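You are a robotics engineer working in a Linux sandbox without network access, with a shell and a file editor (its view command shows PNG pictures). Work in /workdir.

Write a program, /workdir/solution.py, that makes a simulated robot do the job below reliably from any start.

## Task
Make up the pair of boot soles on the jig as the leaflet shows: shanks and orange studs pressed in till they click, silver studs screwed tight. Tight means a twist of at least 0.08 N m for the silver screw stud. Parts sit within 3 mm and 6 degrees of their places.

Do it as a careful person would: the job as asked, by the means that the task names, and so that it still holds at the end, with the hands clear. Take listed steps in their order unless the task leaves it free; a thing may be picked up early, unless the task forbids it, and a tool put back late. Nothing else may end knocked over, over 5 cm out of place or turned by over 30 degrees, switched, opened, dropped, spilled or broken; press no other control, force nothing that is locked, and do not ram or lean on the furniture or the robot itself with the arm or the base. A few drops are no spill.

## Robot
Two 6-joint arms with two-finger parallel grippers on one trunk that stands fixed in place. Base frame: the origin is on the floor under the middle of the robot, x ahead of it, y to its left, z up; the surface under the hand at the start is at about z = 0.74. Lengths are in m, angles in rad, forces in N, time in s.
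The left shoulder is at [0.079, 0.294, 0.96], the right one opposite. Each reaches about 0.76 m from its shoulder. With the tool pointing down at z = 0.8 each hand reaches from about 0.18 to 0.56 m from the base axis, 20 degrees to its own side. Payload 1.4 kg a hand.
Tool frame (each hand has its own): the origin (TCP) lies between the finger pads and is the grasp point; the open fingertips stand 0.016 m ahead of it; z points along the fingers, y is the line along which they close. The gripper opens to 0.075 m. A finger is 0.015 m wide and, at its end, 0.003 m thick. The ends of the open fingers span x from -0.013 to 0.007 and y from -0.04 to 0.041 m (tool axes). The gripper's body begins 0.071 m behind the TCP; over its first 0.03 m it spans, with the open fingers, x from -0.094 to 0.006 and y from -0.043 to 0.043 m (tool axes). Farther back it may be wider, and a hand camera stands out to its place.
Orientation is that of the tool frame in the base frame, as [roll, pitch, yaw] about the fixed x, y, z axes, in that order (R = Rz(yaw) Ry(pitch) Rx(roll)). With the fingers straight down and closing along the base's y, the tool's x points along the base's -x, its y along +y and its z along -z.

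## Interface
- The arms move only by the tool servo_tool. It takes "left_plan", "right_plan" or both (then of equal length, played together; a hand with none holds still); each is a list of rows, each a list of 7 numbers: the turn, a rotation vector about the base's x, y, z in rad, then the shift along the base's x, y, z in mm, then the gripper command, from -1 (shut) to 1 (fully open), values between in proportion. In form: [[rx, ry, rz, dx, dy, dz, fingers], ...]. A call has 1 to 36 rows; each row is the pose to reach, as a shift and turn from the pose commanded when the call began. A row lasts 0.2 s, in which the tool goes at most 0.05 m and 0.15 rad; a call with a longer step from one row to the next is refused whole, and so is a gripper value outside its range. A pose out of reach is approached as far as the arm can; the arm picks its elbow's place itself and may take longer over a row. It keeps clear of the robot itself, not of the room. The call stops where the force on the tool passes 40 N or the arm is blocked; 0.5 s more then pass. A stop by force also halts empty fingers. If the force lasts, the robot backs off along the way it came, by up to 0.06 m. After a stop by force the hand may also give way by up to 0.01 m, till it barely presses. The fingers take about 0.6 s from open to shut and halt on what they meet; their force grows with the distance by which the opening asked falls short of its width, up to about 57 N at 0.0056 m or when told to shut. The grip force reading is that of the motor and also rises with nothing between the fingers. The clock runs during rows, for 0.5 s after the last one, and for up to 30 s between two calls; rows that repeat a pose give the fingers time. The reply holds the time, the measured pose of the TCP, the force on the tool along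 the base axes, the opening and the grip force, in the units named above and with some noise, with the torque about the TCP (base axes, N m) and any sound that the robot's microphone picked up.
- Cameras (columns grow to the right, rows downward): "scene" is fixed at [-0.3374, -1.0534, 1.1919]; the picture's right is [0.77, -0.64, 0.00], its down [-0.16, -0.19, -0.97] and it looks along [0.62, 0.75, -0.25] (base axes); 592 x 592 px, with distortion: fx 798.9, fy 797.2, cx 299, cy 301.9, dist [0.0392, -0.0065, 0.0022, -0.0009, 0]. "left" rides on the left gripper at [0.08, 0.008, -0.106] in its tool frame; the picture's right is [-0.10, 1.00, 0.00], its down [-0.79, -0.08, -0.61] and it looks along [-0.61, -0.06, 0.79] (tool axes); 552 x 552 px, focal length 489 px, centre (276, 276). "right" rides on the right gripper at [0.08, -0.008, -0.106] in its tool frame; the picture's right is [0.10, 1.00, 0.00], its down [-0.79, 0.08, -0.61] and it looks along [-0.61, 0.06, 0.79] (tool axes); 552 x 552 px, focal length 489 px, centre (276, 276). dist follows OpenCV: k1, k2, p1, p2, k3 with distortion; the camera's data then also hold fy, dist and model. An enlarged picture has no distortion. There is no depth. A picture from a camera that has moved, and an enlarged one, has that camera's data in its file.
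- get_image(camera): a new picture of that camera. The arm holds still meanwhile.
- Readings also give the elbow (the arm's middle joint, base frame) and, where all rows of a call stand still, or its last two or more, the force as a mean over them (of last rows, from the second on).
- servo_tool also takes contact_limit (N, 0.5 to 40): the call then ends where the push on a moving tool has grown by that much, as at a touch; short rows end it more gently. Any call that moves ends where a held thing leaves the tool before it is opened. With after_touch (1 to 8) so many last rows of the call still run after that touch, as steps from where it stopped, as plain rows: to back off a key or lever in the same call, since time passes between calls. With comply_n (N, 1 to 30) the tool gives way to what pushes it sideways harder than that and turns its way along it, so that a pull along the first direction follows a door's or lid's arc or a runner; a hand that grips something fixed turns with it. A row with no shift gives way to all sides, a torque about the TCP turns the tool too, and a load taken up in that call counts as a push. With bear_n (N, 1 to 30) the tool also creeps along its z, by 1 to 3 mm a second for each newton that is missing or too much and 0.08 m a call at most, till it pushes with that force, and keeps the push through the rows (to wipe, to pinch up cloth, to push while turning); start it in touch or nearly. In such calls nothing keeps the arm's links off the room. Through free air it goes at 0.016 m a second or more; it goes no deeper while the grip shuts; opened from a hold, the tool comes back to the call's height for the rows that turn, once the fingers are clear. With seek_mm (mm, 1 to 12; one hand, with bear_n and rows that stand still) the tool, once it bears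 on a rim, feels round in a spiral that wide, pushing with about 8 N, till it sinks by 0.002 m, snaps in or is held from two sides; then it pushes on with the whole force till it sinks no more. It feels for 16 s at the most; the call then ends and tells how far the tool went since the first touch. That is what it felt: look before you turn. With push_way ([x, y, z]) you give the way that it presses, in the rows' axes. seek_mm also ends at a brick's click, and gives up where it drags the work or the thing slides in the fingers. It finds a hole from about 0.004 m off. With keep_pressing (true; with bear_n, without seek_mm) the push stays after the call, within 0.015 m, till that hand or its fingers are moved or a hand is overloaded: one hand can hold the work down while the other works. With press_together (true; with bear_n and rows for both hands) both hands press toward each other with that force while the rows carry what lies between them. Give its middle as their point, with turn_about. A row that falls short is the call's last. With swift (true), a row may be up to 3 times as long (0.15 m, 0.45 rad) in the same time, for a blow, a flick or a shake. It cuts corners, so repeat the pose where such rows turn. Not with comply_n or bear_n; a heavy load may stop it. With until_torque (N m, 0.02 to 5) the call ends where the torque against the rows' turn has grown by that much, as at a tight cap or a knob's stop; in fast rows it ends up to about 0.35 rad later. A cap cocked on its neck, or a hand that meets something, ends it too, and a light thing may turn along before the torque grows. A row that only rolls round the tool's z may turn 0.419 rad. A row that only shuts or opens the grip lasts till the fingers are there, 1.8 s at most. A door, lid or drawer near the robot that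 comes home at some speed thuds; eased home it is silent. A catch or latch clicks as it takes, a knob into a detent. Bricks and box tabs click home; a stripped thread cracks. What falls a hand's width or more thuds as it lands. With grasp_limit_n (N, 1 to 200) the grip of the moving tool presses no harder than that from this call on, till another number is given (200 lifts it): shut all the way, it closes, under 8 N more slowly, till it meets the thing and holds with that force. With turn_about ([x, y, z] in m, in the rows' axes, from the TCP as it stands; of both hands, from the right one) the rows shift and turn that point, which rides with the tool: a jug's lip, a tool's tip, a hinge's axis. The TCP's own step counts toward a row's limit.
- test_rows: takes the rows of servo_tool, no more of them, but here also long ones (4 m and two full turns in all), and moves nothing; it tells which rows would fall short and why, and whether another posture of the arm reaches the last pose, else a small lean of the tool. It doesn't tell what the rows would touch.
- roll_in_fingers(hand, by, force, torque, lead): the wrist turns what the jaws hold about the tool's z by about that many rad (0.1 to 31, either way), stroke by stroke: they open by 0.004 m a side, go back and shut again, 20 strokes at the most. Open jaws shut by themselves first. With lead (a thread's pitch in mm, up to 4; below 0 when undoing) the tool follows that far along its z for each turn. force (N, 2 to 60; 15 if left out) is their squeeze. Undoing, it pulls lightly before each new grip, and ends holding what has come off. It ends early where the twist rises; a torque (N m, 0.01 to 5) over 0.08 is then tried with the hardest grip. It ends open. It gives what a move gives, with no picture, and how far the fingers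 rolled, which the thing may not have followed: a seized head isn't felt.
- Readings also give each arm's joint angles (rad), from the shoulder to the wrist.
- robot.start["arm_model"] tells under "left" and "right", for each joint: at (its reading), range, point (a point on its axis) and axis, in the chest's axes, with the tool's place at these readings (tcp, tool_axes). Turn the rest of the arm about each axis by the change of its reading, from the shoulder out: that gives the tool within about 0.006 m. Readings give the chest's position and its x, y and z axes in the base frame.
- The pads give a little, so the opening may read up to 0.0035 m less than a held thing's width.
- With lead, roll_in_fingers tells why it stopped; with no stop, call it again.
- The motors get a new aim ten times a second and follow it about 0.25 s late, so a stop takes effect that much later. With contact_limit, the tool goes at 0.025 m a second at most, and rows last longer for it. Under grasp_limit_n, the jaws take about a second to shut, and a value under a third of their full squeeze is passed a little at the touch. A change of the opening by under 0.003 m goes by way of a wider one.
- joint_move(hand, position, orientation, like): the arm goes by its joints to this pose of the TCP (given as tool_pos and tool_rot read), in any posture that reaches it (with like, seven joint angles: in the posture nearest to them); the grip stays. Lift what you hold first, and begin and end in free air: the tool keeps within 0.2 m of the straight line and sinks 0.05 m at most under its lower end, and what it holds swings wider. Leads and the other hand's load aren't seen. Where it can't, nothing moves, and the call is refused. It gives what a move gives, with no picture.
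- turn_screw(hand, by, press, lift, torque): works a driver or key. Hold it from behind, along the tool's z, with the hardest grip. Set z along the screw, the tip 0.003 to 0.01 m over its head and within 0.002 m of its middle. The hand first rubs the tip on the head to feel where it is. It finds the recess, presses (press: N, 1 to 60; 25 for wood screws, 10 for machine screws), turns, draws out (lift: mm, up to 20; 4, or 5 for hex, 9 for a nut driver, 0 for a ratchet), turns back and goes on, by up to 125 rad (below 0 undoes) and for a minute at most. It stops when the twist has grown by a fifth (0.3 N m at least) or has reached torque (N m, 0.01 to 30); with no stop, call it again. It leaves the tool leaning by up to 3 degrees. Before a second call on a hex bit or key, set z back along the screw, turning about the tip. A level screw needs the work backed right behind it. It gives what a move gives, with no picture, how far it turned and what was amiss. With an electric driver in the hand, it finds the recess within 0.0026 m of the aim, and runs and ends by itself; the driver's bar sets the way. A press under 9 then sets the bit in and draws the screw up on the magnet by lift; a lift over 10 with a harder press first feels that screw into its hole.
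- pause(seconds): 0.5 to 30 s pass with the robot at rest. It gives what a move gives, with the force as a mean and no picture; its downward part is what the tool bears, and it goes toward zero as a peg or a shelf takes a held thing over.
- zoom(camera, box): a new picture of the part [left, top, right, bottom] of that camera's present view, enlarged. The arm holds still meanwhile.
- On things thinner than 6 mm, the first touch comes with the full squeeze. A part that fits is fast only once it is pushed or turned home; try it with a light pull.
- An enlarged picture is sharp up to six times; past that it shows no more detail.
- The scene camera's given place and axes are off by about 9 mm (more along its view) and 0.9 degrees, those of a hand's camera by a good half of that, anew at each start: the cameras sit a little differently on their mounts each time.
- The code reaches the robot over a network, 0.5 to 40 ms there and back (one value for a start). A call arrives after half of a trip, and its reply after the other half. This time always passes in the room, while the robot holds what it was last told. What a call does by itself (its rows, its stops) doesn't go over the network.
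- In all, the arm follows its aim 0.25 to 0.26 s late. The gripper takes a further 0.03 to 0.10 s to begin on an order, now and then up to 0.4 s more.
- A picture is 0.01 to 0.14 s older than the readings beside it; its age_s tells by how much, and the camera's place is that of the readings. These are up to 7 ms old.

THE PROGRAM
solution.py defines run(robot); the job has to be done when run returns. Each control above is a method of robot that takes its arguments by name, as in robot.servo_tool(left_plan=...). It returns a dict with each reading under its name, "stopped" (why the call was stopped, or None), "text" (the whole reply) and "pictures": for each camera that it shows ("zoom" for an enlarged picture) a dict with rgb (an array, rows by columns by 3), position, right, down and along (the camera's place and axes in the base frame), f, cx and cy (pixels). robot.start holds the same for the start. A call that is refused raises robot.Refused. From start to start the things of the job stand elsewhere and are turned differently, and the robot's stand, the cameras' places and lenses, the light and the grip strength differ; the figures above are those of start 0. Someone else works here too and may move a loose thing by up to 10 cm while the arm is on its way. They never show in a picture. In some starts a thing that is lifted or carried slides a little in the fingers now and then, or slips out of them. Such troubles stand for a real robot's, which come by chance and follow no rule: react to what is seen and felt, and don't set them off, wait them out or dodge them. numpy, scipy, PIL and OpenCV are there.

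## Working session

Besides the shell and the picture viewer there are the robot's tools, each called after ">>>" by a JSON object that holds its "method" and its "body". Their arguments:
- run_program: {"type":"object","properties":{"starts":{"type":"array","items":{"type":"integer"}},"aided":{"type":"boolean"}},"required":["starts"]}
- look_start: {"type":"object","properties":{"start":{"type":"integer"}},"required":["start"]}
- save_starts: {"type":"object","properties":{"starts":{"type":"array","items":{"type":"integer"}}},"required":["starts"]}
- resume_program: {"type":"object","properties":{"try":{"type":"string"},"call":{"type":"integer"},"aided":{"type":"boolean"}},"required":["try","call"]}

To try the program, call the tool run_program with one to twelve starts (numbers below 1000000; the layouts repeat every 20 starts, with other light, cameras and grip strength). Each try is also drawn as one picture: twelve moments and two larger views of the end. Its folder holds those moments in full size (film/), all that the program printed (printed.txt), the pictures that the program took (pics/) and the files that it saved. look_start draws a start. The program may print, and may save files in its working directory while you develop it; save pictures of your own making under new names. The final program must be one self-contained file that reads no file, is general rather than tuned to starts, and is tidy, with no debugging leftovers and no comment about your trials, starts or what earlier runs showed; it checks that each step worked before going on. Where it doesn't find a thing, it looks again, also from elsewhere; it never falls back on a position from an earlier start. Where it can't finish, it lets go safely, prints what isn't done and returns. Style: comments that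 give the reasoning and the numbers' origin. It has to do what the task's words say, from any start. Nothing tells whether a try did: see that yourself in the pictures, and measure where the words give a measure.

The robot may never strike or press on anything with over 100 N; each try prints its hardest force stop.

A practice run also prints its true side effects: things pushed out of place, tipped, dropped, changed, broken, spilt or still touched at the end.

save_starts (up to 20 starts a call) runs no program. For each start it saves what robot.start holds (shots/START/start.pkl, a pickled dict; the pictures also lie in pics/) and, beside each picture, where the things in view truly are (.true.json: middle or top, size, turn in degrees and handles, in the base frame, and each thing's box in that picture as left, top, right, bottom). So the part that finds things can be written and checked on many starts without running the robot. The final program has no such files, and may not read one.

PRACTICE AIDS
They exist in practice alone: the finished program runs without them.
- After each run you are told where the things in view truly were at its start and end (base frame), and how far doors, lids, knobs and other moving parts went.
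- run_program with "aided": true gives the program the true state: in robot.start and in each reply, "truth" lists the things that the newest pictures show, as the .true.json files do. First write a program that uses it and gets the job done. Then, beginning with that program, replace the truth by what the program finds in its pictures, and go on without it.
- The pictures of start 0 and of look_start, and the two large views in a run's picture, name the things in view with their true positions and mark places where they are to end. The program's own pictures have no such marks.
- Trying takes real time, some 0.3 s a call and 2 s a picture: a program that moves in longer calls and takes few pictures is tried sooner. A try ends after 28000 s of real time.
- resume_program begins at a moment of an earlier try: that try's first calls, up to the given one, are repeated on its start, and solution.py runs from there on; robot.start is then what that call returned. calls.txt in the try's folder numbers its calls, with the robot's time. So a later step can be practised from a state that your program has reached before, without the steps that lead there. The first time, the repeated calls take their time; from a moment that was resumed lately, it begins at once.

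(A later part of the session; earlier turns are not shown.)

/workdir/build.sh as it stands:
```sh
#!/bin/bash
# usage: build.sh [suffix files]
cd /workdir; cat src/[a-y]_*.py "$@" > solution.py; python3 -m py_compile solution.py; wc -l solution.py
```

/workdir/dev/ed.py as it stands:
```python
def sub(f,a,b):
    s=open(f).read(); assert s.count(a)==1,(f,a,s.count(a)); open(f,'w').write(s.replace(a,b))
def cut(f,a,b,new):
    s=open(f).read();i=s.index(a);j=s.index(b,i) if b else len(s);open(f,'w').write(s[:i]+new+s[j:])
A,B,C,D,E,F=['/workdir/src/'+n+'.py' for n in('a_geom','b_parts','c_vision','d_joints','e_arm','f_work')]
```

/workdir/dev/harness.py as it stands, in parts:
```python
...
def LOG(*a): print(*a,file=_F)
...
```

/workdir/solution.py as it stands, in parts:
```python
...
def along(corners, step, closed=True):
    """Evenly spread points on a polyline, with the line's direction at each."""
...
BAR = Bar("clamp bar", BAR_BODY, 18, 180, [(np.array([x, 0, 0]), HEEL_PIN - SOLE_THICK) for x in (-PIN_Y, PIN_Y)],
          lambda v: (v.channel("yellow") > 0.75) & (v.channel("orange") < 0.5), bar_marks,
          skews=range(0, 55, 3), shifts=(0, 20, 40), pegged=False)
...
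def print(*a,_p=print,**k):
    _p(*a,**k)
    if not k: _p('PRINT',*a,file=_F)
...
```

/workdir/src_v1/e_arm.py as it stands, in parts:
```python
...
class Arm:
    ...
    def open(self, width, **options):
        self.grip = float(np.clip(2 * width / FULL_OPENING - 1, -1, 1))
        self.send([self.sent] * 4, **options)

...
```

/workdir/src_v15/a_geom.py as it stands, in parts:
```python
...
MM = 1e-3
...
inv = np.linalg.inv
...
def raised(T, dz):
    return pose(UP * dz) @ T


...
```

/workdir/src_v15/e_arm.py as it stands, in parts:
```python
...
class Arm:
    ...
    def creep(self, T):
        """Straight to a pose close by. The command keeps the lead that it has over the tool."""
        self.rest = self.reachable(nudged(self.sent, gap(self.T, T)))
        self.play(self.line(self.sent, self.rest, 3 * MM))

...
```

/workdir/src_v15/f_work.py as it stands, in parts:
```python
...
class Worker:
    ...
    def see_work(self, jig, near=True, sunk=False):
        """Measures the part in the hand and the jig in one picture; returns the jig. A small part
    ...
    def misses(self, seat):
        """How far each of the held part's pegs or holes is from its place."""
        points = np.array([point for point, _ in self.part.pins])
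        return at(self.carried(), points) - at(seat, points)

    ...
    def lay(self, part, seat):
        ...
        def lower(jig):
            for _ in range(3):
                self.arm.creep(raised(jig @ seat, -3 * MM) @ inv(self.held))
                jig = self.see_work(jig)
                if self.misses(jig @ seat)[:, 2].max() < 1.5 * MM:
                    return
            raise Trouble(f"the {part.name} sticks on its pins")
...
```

```bash
cd /workdir; grep -n "MISS\|PRINT\|PLAN\|=====" runs/055_start53/dev.txt | cut -c1-170 | head -70; echo; grep -n "MISS\|PRINT\|PLAN\|=====" runs/055_start54/dev.txt | cut -c1-170 | tail -36
```

```text
56:===== 1 right right sole 00:32:06
57:   PLAN right sole turn 0 shift 0 [28.0 -0.0 -0.0]
69:DROPPLAN {'step': 1, 'f': 0.7588156299367939, 'roll': np.float64(-0.9)}
73:PRINT TEST: let go at [535.8 -54.4 829.1]
74:PRINT Trying again: the right arm was stopped: the held thing left the tool.
99:   PLAN right sole turn 0 shift 0 [28.0 0.0 0.0]
146:   MISS right sole [[-0.6, 0.5, 20.8], [-0.8, 0.2, 20.1]] lean [-0.7 0.3 -0.1] held [28.9 1.6 -4.7] tilt 28.8
155:   MISS right sole [[-0.5, 0.2, 2.1], [-0.5, 0.1, 1.6]] lean [-0.2 0.2 -0.0] held [28.9 1.6 -4.7] tilt 28.8
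162:   MISS right sole [[-0.6, 0.5, 2.1], [-0.6, 0.5, 1.5]] lean [-0.2 0.3 -0.0] held [28.9 1.6 -4.7] tilt 28.7
169:   MISS right sole [[-0.3, 0.3, 2.0], [-0.3, 0.2, 1.4]] lean [-0.2 0.3 -0.1] held [28.9 1.6 -4.7] tilt 28.7
175:   MISS right sole [[-0.2, 0.0, 1.6], [-0.2, 0.1, 1.8]] lean [0.1 -0.1 0.0] held [28.9 1.6 -4.7] tilt 29.0
176:PRINT Trying again: the right sole sticks on its pins.
191:   MISS right sole [[-0.9, 0.5, 16.2], [-0.8, 0.5, 15.1]] lean [-0.6 0.5 0.0] held [28.9 1.6 -4.8] tilt 28.7
199:   MISS right sole [[-0.6, 0.3, 7.6], [-0.7, 0.2, 7.1]] lean [-0.3 0.2 -0.1] held [28.9 1.6 -4.8] tilt 28.9
205:   MISS right sole [[-0.4, 0.2, 1.7], [-0.5, 0.2, 2.2]] lean [0.0 -0.3 -0.0] held [28.9 1.6 -4.8] tilt 29.3
211:   MISS right sole [[-0.2, 0.1, 1.7], [-0.3, -0.0, 2.1]] lean [0.1 -0.2 -0.1] held [28.9 1.6 -4.8] tilt 29.2
217:   MISS right sole [[0.2, -0.0, 1.9], [0.1, -0.1, 1.7]] lean [-0.2 0.1 -0.0] held [28.9 1.6 -4.8] tilt 29.0
218:PRINT Trying again: the right sole sticks on its pins.
243:   MISS right sole [[-1.1, -0.2, 15.5], [-1.4, -0.7, 14.3]] lean [-0.5 0.5 -0.3] held [28.9 1.6 -4.8] tilt 28.7
251:   MISS right sole [[-1.1, -0.1, 5.2], [-1.1, -0.0, 5.1]] lean [-0.2 0.1 0.0] held [28.9 1.6 -4.8] tilt 29.2
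257:   MISS right sole [[-0.8, -0.3, 3.3], [-0.7, -0.2, 3.2]] lean [-0.2 0.0 0.1] held [28.9 1.6 -4.8] tilt 29.2
263:   MISS right sole [[0.1, -0.2, 1.9], [0.1, -0.1, 1.9]] lean [-0.1 0.0 0.0] held [28.9 1.6 -4.8] tilt 29.2
269:   MISS right sole [[0.1, -0.2, 1.8], [0.1, -0.1, 1.8]] lean [-0.1 0.0 0.1] held [28.9 1.6 -4.9] tilt 29.2
270:PRINT Trying again: the right sole sticks on its pins.
290:   MISS right sole [[-1.2, 0.3, 18.2], [-1.6, -0.3, 18.0]] lean [-0.6 0.1 -0.3] held [28.8 1.6 -4.8] tilt 29.3
298:   MISS right sole [[-0.7, 0.3, 4.4], [-0.6, 0.3, 3.7]] lean [-0.3 0.3 0.0] held [28.8 1.6 -4.9] tilt 29.0
304:   MISS right sole [[-0.1, -0.0, 1.8], [-0.1, 0.0, 1.8]] lean [-0.2 0.0 0.0] held [28.8 1.6 -4.9] tilt 29.3
310:   MISS right sole [[-0.0, -0.1, 1.8], [0.0, -0.0, 1.7]] lean [-0.2 0.0 0.0] held [28.8 1.6 -4.9] tilt 29.3
316:   MISS right sole [[0.2, -0.2, 1.7], [0.1, -0.2, 1.6]] lean [-0.1 0.0 -0.0] held [28.8 1.6 -4.9] tilt 29.2
317:PRINT Trying again: the right sole sticks on its pins.
332:   MISS right sole [[5.6, 0.8, 24.2], [5.7, 1.1, 24.7]] lean [0.4 -0.2 0.1] held [28.7 1.6 -5.1] tilt 30.0
343:   MISS right sole [[-0.9, 0.5, 18.0], [-0.9, 0.4, 17.7]] lean [-0.4 0.1 -0.0] held [28.7 1.5 -5.1] tilt 29.7
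351:   MISS right sole [[-0.2, -0.4, 6.3], [-0.4, -0.8, 6.0]] lean [-0.2 0.1 -0.2] held [28.7 1.5 -5.1] tilt 29.7
357:   MISS right sole [[-0.9, 0.7, 1.9], [-0.9, 0.6, 1.6]] lean [-0.2 0.1 -0.0] held [28.7 1.5 -5.1] tilt 29.7
363:   MISS right sole [[-0.3, 0.1, 1.8], [-0.2, 0.1, 1.4]] lean [-0.1 0.2 0.0] held [28.7 1.5 -5.1] tilt 29.6
369:   MISS right sole [[-0.4, 0.1, 1.3], [-0.4, 0.3, 2.0]] lean [0.1 -0.3 0.1] held [28.7 1.5 -5.1] tilt 30.1
370:PRINT Trying again: the right sole sticks on its pins.
395:   MISS right sole [[5.6, 0.5, 24.3], [5.5, 0.3, 25.7]] lean [0.2 -0.7 -0.1] held [28.6 1.5 -5.2] tilt 30.7
411:   MISS right sole [[-0.6, 0.4, 17.1], [-0.9, -0.2, 16.3]] lean [-0.3 0.4 -0.3] held [28.6 1.5 -5.2] tilt 29.8
419:   MISS right sole [[-1.2, 0.1, 5.5], [-1.2, 0.1, 5.5]] lean [-0.2 -0.0 0.0] held [28.6 1.5 -5.3] tilt 30.2
425:   MISS right sole [[-0.7, 0.2, 1.7], [-0.6, 0.3, 1.5]] lean [-0.1 0.1 0.0] held [28.6 1.5 -5.3] tilt 30.1
431:   MISS right sole [[-0.1, -0.1, 1.7], [-0.1, -0.0, 1.3]] lean [-0.1 0.2 0.0] held [28.6 1.5 -5.3] tilt 30.0
437:   MISS right sole [[0.1, -0.2, 1.5], [0.1, -0.2, 1.6]] lean [-0.0 -0.0 0.0] held [28.6 1.5 -5.3] tilt 30.2
438:PRINT Trying again: the right sole sticks on its pins.
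453:   MISS right sole [[-1.0, 0.4, 16.7], [-1.0, 0.3, 16.0]] lean [-0.4 0.3 -0.0] held [28.6 1.5 -5.3] tilt 30.0
461:   MISS right sole [[-0.8, 0.0, 6.0], [-0.8, 0.0, 5.5]] lean [-0.1 0.2 0.0] held [28.6 1.5 -5.3] tilt 30.1
467:   MISS right sole [[-1.0, 0.2, 1.9], [-0.9, 0.3, 1.3]] lean [-0.1 0.3 0.0] held [28.6 1.5 -5.3] tilt 30.0
473:   MISS right sole [[-0.3, 0.0, 1.6], [-0.2, 0.2, 1.4]] lean [-0.1 0.1 0.1] held [28.6 1.5 -5.3] tilt 30.2
479:   MISS right sole [[-0.1, -0.1, 1.6], [-0.0, 0.1, 1.4]] lean [-0.1 0.1 0.1] held [28.6 1.5 -5.3] tilt 30.2
480:PRINT Trying again: the right sole sticks on its pins.
495:   MISS right sole [[-1.1, 0.1, 17.9], [-1.2, -0.1, 16.8]] lean [-0.1 0.5 -0.1] held [28.6 1.5 -5.3] tilt 29.9
503:   MISS right sole [[-0.8, 0.3, 5.2], [-0.9, 0.2, 4.5]] lean [0.0 0.3 -0.1] held [28.6 1.5 -5.3] tilt 30.1
509:   MISS right sole [[-0.6, 0.4, 1.8], [-0.6, 0.3, 1.5]] lean [0.1 0.2 -0.0] held [28.6 1.5 -5.4] tilt 30.2
516:   MISS right sole [[-0.5, 0.3, 1.5], [-0.5, 0.4, 1.6]] lean [-0.0 -0.0 0.0] held [28.6 1.5 -5.4] tilt 30.3
523:   MISS right sole [[-0.4, 0.3, 1.5], [-0.4, 0.4, 1.6]] lean [-0.0 -0.0 0.0] held [28.6 1.5 -5.4] tilt 30.3
524:PRINT Trying again: the right sole sticks on its pins.
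540:   MISS right sole [[-0.9, 0.2, 18.6], [-1.0, 0.0, 17.6]] lean [-0.1 0.5 -0.1] held [28.6 1.5 -5.4] tilt 30.0
549:   MISS right sole [[-1.2, 0.3, 5.7], [-1.2, 0.2, 5.5]] lean [-0.1 0.1 -0.1] held [28.6 1.5 -5.4] tilt 30.4
556:   MISS right sole [[-0.9, 0.4, 1.7], [-0.9, 0.4, 1.5]] lean [-0.2 0.1 -0.0] held [28.6 1.5 -5.4] tilt 30.4
563:   MISS right sole [[-0.3, 0.1, 1.5], [-0.3, 0.0, 1.6]] lean [-0.1 -0.0 -0.0] held [28.6 1.5 -5.4] tilt 30.5
570:   MISS right sole [[-0.1, -0.1, 1.4], [-0.1, -0.0, 1.6]] lean [-0.1 -0.1 0.0] held [28.6 1.5 -5.4] tilt 30.6
571:PRINT Trying again: the right sole sticks on its pins.
606:   MISS right sole [[-0.9, 0.2, 17.0], [-1.1, -0.2, 16.7]] lean [-0.2 0.1 -0.2] held [28.6 1.4 -5.4] tilt 30.5
615:   MISS right sole [[-0.4, 0.2, 7.7], [-0.6, -0.1, 6.8]] lean [-0.3 0.4 -0.1] held [28.6 1.4 -5.5] tilt 30.2
622:   MISS right sole [[-0.4, 0.2, 1.7], [-0.6, -0.1, 1.2]] lean [-0.2 0.2 -0.1] held [28.6 1.4 -5.5] tilt 30.4
629:   MISS right sole [[-0.2, -0.1, 1.3], [-0.1, -0.1, 1.7]] lean [0.0 -0.2 0.0] held [28.6 1.4 -5.5] tilt 30.7
636:   MISS right sole [[-0.2, -0.1, 1.3], [-0.2, 0.1, 1.7]] lean [0.0 -0.2 0.1] held [28.6 1.4 -5.5] tilt 30.7
637:PRINT Trying again: the right sole sticks on its pins.
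673:   MISS right sole [[3.2, 1.9, 24.2], [3.1, 1.7, 24.9]] lean [0.0 -0.3 -0.1] held [28.6 1.4 -5.5] tilt 31.0
692:   MISS right sole [[-0.8, 0.1, 17.0], [-1.3, -0.7, 16.1]] lean [-0.4 0.4 -0.4] held [28.5 1.4 -5.5] tilt 30.5

56:===== 1 right right sole 00:32:09
57:   PLAN right sole turn 0 shift 0 [28.0 -0.0 -0.0]
69:DROPPLAN {'step': 2, 'f': 0.584703864903017, 'roll': np.float64(0.9)}
89:   MISS right sole [[-0.9, 0.3, 17.0], [-1.1, 0.0, 16.7]] lean [-0.5 0.2 -0.2] held [32.0 1.9 -5.6] tilt 28.6
97:   MISS right sole [[-0.6, -0.2, 6.3], [-0.5, -0.0, 5.9]] lean [-0.4 0.2 0.1] held [32.0 1.9 -5.7] tilt 28.5
103:   MISS right sole [[-0.7, 0.0, 0.8], [-0.5, 0.3, 0.5]] lean [-0.1 0.1 0.1] held [32.0 1.9 -5.7] tilt 28.6
107:===== 2 left left sole 00:32:56
111:   PLAN left sole turn 0 shift 0 [28.0 0.0 0.0]
127:PRINT TEST: let go at [535.4 92.2 829.5]
128:PRINT Trying again: the left arm was stopped: the held thing left the tool.
153:   PLAN left sole turn 0 shift 0 [28.0 -0.0 -0.0]
194:   MISS left sole [[-0.6, -0.1, 18.9], [-0.8, 0.3, 18.2]] lean [0.6 0.3 0.2] held [29.3 -1.7 -4.0] tilt 28.7
203:   MISS left sole [[-0.3, -0.5, 7.9], [-0.2, -0.7, 7.8]] lean [0.2 0.0 -0.1] held [29.3 -1.7 -4.1] tilt 28.9
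210:   MISS left sole [[-0.5, -0.5, 1.5], [-0.4, -0.8, 1.7]] lean [0.1 -0.1 -0.1] held [29.3 -1.7 -4.2] tilt 29.0
217:   MISS left sole [[-0.2, -0.6, 1.4], [-0.1, -0.7, 1.7]] lean [0.1 -0.1 -0.1] held [29.3 -1.7 -4.2] tilt 29.1
224:   MISS left sole [[0.1, -0.4, 1.4], [0.2, -0.6, 1.5]] lean [0.1 -0.1 -0.1] held [29.3 -1.7 -4.2] tilt 29.0
225:PRINT Trying again: the left sole sticks on its pins.
261:   MISS left sole [[-0.3, -0.1, 17.5], [-0.8, 0.8, 16.3]] lean [0.5 0.6 0.5] held [29.3 -1.7 -4.1] tilt 28.5
270:   MISS left sole [[-0.3, -0.3, 7.5], [-0.2, -0.5, 7.4]] lean [0.2 0.1 -0.1] held [29.3 -1.7 -4.2] tilt 29.1
277:   MISS left sole [[-0.1, -0.3, 1.5], [0.0, -0.4, 1.6]] lean [0.3 -0.0 -0.1] held [29.3 -1.7 -4.3] tilt 29.2
284:   MISS left sole [[0.4, -0.2, 1.4], [0.5, -0.4, 1.6]] lean [0.1 -0.1 -0.1] held [29.3 -1.7 -4.3] tilt 29.1
291:   MISS left sole [[0.8, -0.2, 1.3], [0.8, -0.2, 1.5]] lean [0.1 -0.1 -0.0] held [29.3 -1.7 -4.3] tilt 29.1
292:PRINT Trying again: the left sole sticks on its pins.
322:   MISS left sole [[-0.4, -0.3, 20.2], [-0.7, 0.2, 19.1]] lean [0.3 0.5 0.2] held [29.3 -1.7 -4.2] tilt 28.8
331:   MISS left sole [[-0.5, -0.4, 4.9], [-0.4, -0.5, 4.7]] lean [0.0 0.1 -0.1] held [29.3 -1.7 -4.3] tilt 29.2
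338:   MISS left sole [[-0.5, -0.4, 1.5], [-0.5, -0.5, 1.3]] lean [0.0 0.1 -0.0] held [29.2 -1.7 -4.3] tilt 29.2
```

```bash
cd /workdir; python3 - <<'E'
exec(open('dev/ed.py').read())
sub(F,'''            for _ in range(3):
                self.arm.creep(raised(jig @ seat, -3 * MM) @ inv(self.held))
                jig = self.see_work(jig)
                if self.misses(jig @ seat)[:, 2].max() < 1.5 * MM:
''','''            for limit in (1.5, 1.5, 3):     # fingertips that reach below it hold it up a little, till they open
                self.arm.creep(raised(jig @ seat, -3 * MM) @ inv(self.held))
                jig = self.see_work(jig)
                if self.misses(jig @ seat)[:, 2].max() < limit * MM:
''')
E
head -12 src/a_geom.py; ls src; awk 'length>120 {print FILENAME": "FNR": "length}' src/*.py; python3 -m pyflakes --version 2>&1 | head -1; sed -n 282,345p src/f_work.py
```

```text
from itertools import product

import cv2
import numpy as np
from scipy.optimize import least_squares
from scipy.spatial.transform import Rotation

MM = 1e-3
DEG = np.pi / 180
UP = np.array([0.0, 0.0, 1.0])
inv = np.linalg.inv
norm = np.linalg.norm
a_geom.py
b_parts.py
c_vision.py
d_joints.py
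e_arm.py
f_work.py
g_run.py
src/f_work.py: 277: 122
python3.13: No module named pyflakes
            give_up("stood on its edge", False)

    def take_fallen_shank(self):
        """Takes it by its ends with the fingers leaning backward, so that it is upright once they lean forward.

        The gripper's body allows 36 degrees one way and the camera 47 the other, and the arm can
        do that only sideways. So the shank is first laid on the free table, pointing ahead."""
        arm, part, place = self.arm, FALLEN_SHANK, flat(0.35, self.sign * 0.3, TABLE_Z)

        def set_down(T):
            arm.go(arm.over(T @ inv(self.held), 12 * MM))
            arm.land(raised(T, 2 * MM) @ inv(self.held))
            arm.press(self.carried()[:3, 3], 1.5)
            self.let_go()

        def tool():
            """The lower corner of the fingertips on the table, flush with the shank's top face."""
            heading = yaw_of(T) - self.sign * np.pi / 2
            corner = at(flat(*at(T, part.centre)[:2], TABLE_Z, heading), [part.centre[2], 0, 0])
            return hand_pose(corner, heading, -36 * DEG, held=FAR_CORNER)

        self.take(part, part.least_tilt * DEG)
        on_back = arm.opening > 11 * MM
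        set_down(raised(place, 2.4 * MM * (not on_back)))
        lies = [flat(0, 0, 0, turn * DEG) @ part.rolled(self.sign * roll * DEG)
                for turn, roll in [(0, 90), (180, 90), (0, 180)][:2 + on_back]]
        T = place @ lies[-1 if on_back else 0]
        arm.go(arm.over(tool(), 30 * MM), FULL_OPENING)
        view = arm.look()       # which way do its pegs point?
        fits = [Fit(view, lambda *seen: LAID_SHANK.marks(*seen, -np.inf), place @ lie, slack(5, 2, 2, 5),
                    part.centre, 50) for lie in lies]
        T = max(fits, key=lambda fit: fit.count).T
        arm.go(arm.over(tool(), 15 * MM))
        for _ in range(2):
            T = self.see_loose(LAID_SHANK, T, slack(4, 2, 1, 2))
            arm.settle(raised(tool(), 3.5 * MM))
        arm.press(arm.fingertips(), 2)
        T = self.see_loose(LAID_SHANK, T, slack(2, 1, 1, 2))
        arm.jaws(0)
        if abs(arm.opening - SHANK_BY_ENDS.width) > 4 * MM:
            raise Trouble("the fingers missed the ends of the shank")
        self.hold(SHANK_BY_ENDS, T)
        if abs(roll_of(T)) > 135 * DEG:
            T = place @ part.rolled(self.sign * 97 * DEG)
            set_down(T)
            self.loose = [(part, T)]
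            raise Trouble("the shank lay on its back")

    def hold(self, part, T, waist=np.eye(4)):
        """Notes that the fingers have closed on a part whose waist is at T, and have centred it."""
        T = inv(self.arm.T) @ T
        T[1, 3] = 0
        self.part, self.mistakes, self.source = part, 0, self.arm.T
        self.held = self.taken = T @ inv(waist)

    # ---- putting

    def carried(self):
        return self.arm.T @ self.held

    def sight(self):
        """The direction from the camera to the held part."""
        way = self.carried()[:3, 3] - (self.arm.T @ self.arm.mount)[:3, 3]
        return way / norm(way)
```

```bash
cd /workdir; for d in src_v1 src_v5 src_v9 src_v11 src_v14; do echo == $d; ls $d; head -3 $d/a*.py; done 2>&1 | head -70; sed -n 274,279p src/f_work.py
```

```text
== src_v1
a_geom.py
b_parts.py
c_vision.py
d_joints.py
e_arm.py
f_work.py
import cv2
import numpy as np
from scipy.optimize import least_squares
== src_v5
a_geom.py
b_parts.py
c_vision.py
d_joints.py
e_arm.py
f_work.py
import cv2
import numpy as np
from scipy.optimize import least_squares
== src_v9
head: cannot open 'src_v9/a*.py' for reading: No such file or directory
== src_v11
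head: cannot open 'src_v11/a*.py' for reading: No such file or directory
== src_v14
a_geom.py
b_parts.py
c_vision.py
d_joints.py
e_arm.py
f_work.py
g_run.py
from itertools import product

import cv2
        self.hold(part, flat(*T[:3, 3], heading_of(arm.T)) @ pose(R=lean), waist)
        if part is BAR and BAR.gaps(self.carried(), self.outlines()).min(initial=1) < 4 * MM:
            self.draw_aside(self.carried(), 22 * MM)    # rising against a shank, it would fling that out of the board
        if part is BAR and on_edge:     # leaning by over 29 degrees it falls flat, unless a rising finger rights it again
            free = flat(*at(self.tray, MIDDLE)[:2], BOARD_Z + 11 * MM, yaw_of(self.tray))       # where the sole lay
            arm.go(free @ pose(R=rot([self.sign * 45 * DEG, 0, 0])) @ inv(self.held))
```

```bash
cd /workdir; python3 - <<'E'
exec(open('dev/ed.py').read())
s=open(A).read()
open(A,'w').write('''"""Makes up the pair of boot soles on the jig in the leaflet's order: both soles onto the pins, the
clamp bar over them, the shanks and orange studs pressed in till they click, the silver studs screwed tight.

Each arm does the sole on its side, by its own camera. The arms are soft and their readings are
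millimetres off, while the holes catch within less than two. So a held part and its place are always
measured in one and the same picture, where the errors of arm and camera cancel, and pushes are made
by letting the joints' commands lead by just the force that is wanted.

Poses are 4 x 4 matrices in the base frame, lengths are in m and angles in rad, unless said otherwise.
"""
'''+s)
sub(F,'''        if part is BAR and on_edge:     # leaning by over 29 degrees it falls flat, unless a rising finger rights it again
''','''        if part is BAR and on_edge:     # leaning by over 29 degrees it falls flat; a rising finger would right it
''')
E
./build.sh; awk 'length>120 {print FILENAME": "FNR": "length}' solution.py
python3 - <<'E'
import ast,collections,re
src=open('/workdir/solution.py').read();t=ast.parse(src)
defs=set()
for n in ast.walk(t):
    if isinstance(n,(ast.FunctionDef,ast.ClassDef)): defs.add(n.name)
    if isinstance(n,ast.Name) and isinstance(n.ctx,ast.Store): defs.add(n.id)
    if isinstance(n,ast.Attribute) and isinstance(n.ctx,ast.Store): defs.add(n.attr)
loads=collections.Counter([n.id for n in ast.walk(t) if isinstance(n,ast.Name) and isinstance(n.ctx,ast.Load)]+[n.attr for n in ast.walk(t) if isinstance(n,ast.Attribute) and isinstance(n.ctx,ast.Load)])
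print('unused',[d for d in defs if not loads[d]])
import builtins
args={a.arg for n in ast.walk(t) if isinstance(n,ast.arguments) for a in n.args+([n.vararg] if n.vararg else [])+([n.kwarg] if n.kwarg else [])}
print('undefined',{n.id for n in ast.walk(t) if isinstance(n,ast.Name) and isinstance(n.ctx,ast.Load)}-defs-args-set(dir(builtins)))
print(re.findall(r'.*\b(?:open\(|pickle|truth|start \d|trial|run \d).*',src))
E
grep -n "closed=\|, closed\|\.doubt" solution.py
```

```text
1654 solution.py
unused ['_', 'doubt']
undefined {'refusal', 'least_squares', 'cv2', 'Rotation', 'np', 'trouble', 'product'}
['    """Gripped at its waist, whose sides are parallel but run 3 degrees askew. Fingers that meet']
114:def along(corners, step, closed=True):
335:        self.share, self.count, self.doubt = 0.0, 0, self.slack
387:        self.doubt = np.sqrt(np.diag(inv(H)))
```

```bash
cd /workdir; grep -n "doubt" dev/*.py | cut -c1-200; python3 - <<'E'
exec(open('dev/ed.py').read())
sub(C,"self.share, self.count, self.doubt = 0.0, 0, self.slack","self.share, self.count = 0.0, 0")
sub(C,"        self.doubt = np.sqrt(np.diag(inv(H)))\n","")
sub(A,'''def along(corners, step, closed=True):
    """Evenly spread points on a polyline, with the line's direction at each."""
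    ends = np.roll(corners, -1, 0) if closed else corners[1:]
    d = ends - corners[:len(ends)]
''','''def along(corners, step):
    """Evenly spread points round a polygon, with the side's direction at each."""
    d = np.roll(corners, -1, 0) - corners
''')
E
grep -n "along(" src/*.py | grep -v "def along" | cut -c1-150; ./build.sh; python3 -c "import solution"; grep -n "#" solution.py | wc -l
```

```text
dev/harness.py:37:    LOG('   fit',who,'share %.2f n %d'%(self.share,self.count),'x',mmdeg(self.x),'doubt',mmdeg(self.doubt[:6]),'T',self.T[:3,3]*1e3,rotvec(self.T[:3,:3])/DEG)
dev/t12.py:27:        print(e['tag'],name,round(g.share,2),g.count,g.T[:3,3],np.degrees(rotvec(g.T[:3,:3])).round(1),(g.doubt*1e3).round(1),round(time.time()-t0,1),(q-np.array(e['r'][h+'_joint angles'
dev/t12.py:28:        S.append((e['tag'],name,q,inv(v.camera)@g.T,g.share,g.count,g.doubt))
dev/t17.py:24:        f=Fit(v,lambda v,T:[rim(v,T,lathe(prof),'orange',0.1)],T,slack(1,2,.3,.01),search=12);print(f.share,f.x*1e3,f.doubt*1e3)
dev/t21.py:13:    print(name,round(f.share,2),f.count,f.T[:3,3]*1e3,yaw_of(f.T)/DEG,mmdeg(f.doubt))
dev/t24.py:6:    print(run,n,round(f.share,2),f.count,h[:3,3]*1e3,mmdeg(f.x),mmdeg(f.doubt));ims.append(closeup(f,40,5,np.array([[0,0,0.005]])))
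dev/t24.py:12:    v=lv(run,n);f=Fit(v,silver_marks,T,slack(2,1,0.3,5),search=12);print(run,n,round(f.share,2),f.count,f.T[:3,3]*1e3,yaw_of(f.T)/DEG,mmdeg(f.doubt));ims.append(closeup(f,40,5,np.array([
dev/t29.py:14:    print(n,'share %.2f'%f.share,'rel',r[:3,3]*1e3-[0,0,9],rotvec(r[:3,:3]@rot(-UP*np.pi/2))/DEG,'swell',f.x[6:],'doubt',f.doubt[:3]*1e3,'jig',j.T[:3,3]*1e3,j.x[6:])
dev/t29.py:22:    print(n,'share %.2f'%f.share,f.T[:3,3]*1e3,rotvec(f.T[:3,:3])/DEG,'swell',f.x[6:],'doubt',f.doubt[:3]*1e3)
src/c_vision.py:200:    parts = [along(circle(radius, c[2], 96, c), step) for c in centres]
src/c_vision.py:211:    P, D = along(sole_outline(side), 3 * MM)
src/c_vision.py:226:    P, D = along(HEXAGON, 0.8 * MM)
src/c_vision.py:256:    return Marks(*along(sole_outline(side), 3 * MM), "ink", "line", 0.025, 0.5 * MM).placed(
src/c_vision.py:261:    P, D = along(PLATE, 4 * MM)
src/c_vision.py:268:    edges = Marks(*along(PLATE, 4 * MM), "grey", "edge", 0.08)
src/c_vision.py:389:        return along(self.body[hull] * [1, 1, 0], 3 * MM)[0]
src/f_work.py:205:        others = np.vstack([at(self.jig, along(PLATE, 5 * MM)[0]), self.outlines()])
1652 solution.py
101
```

```bash
cd /workdir; sed -i "s/,'doubt',mmdeg(self.doubt\[:6\])//" dev/harness.py; rm -rf src_v16; cp -r src src_v16; md5sum solution.py; grep -c "LOG\|_Stop" solution.py
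```

```text
f862e6a162e81afe9ff3e6f7fd45e9e4  solution.py
0
```

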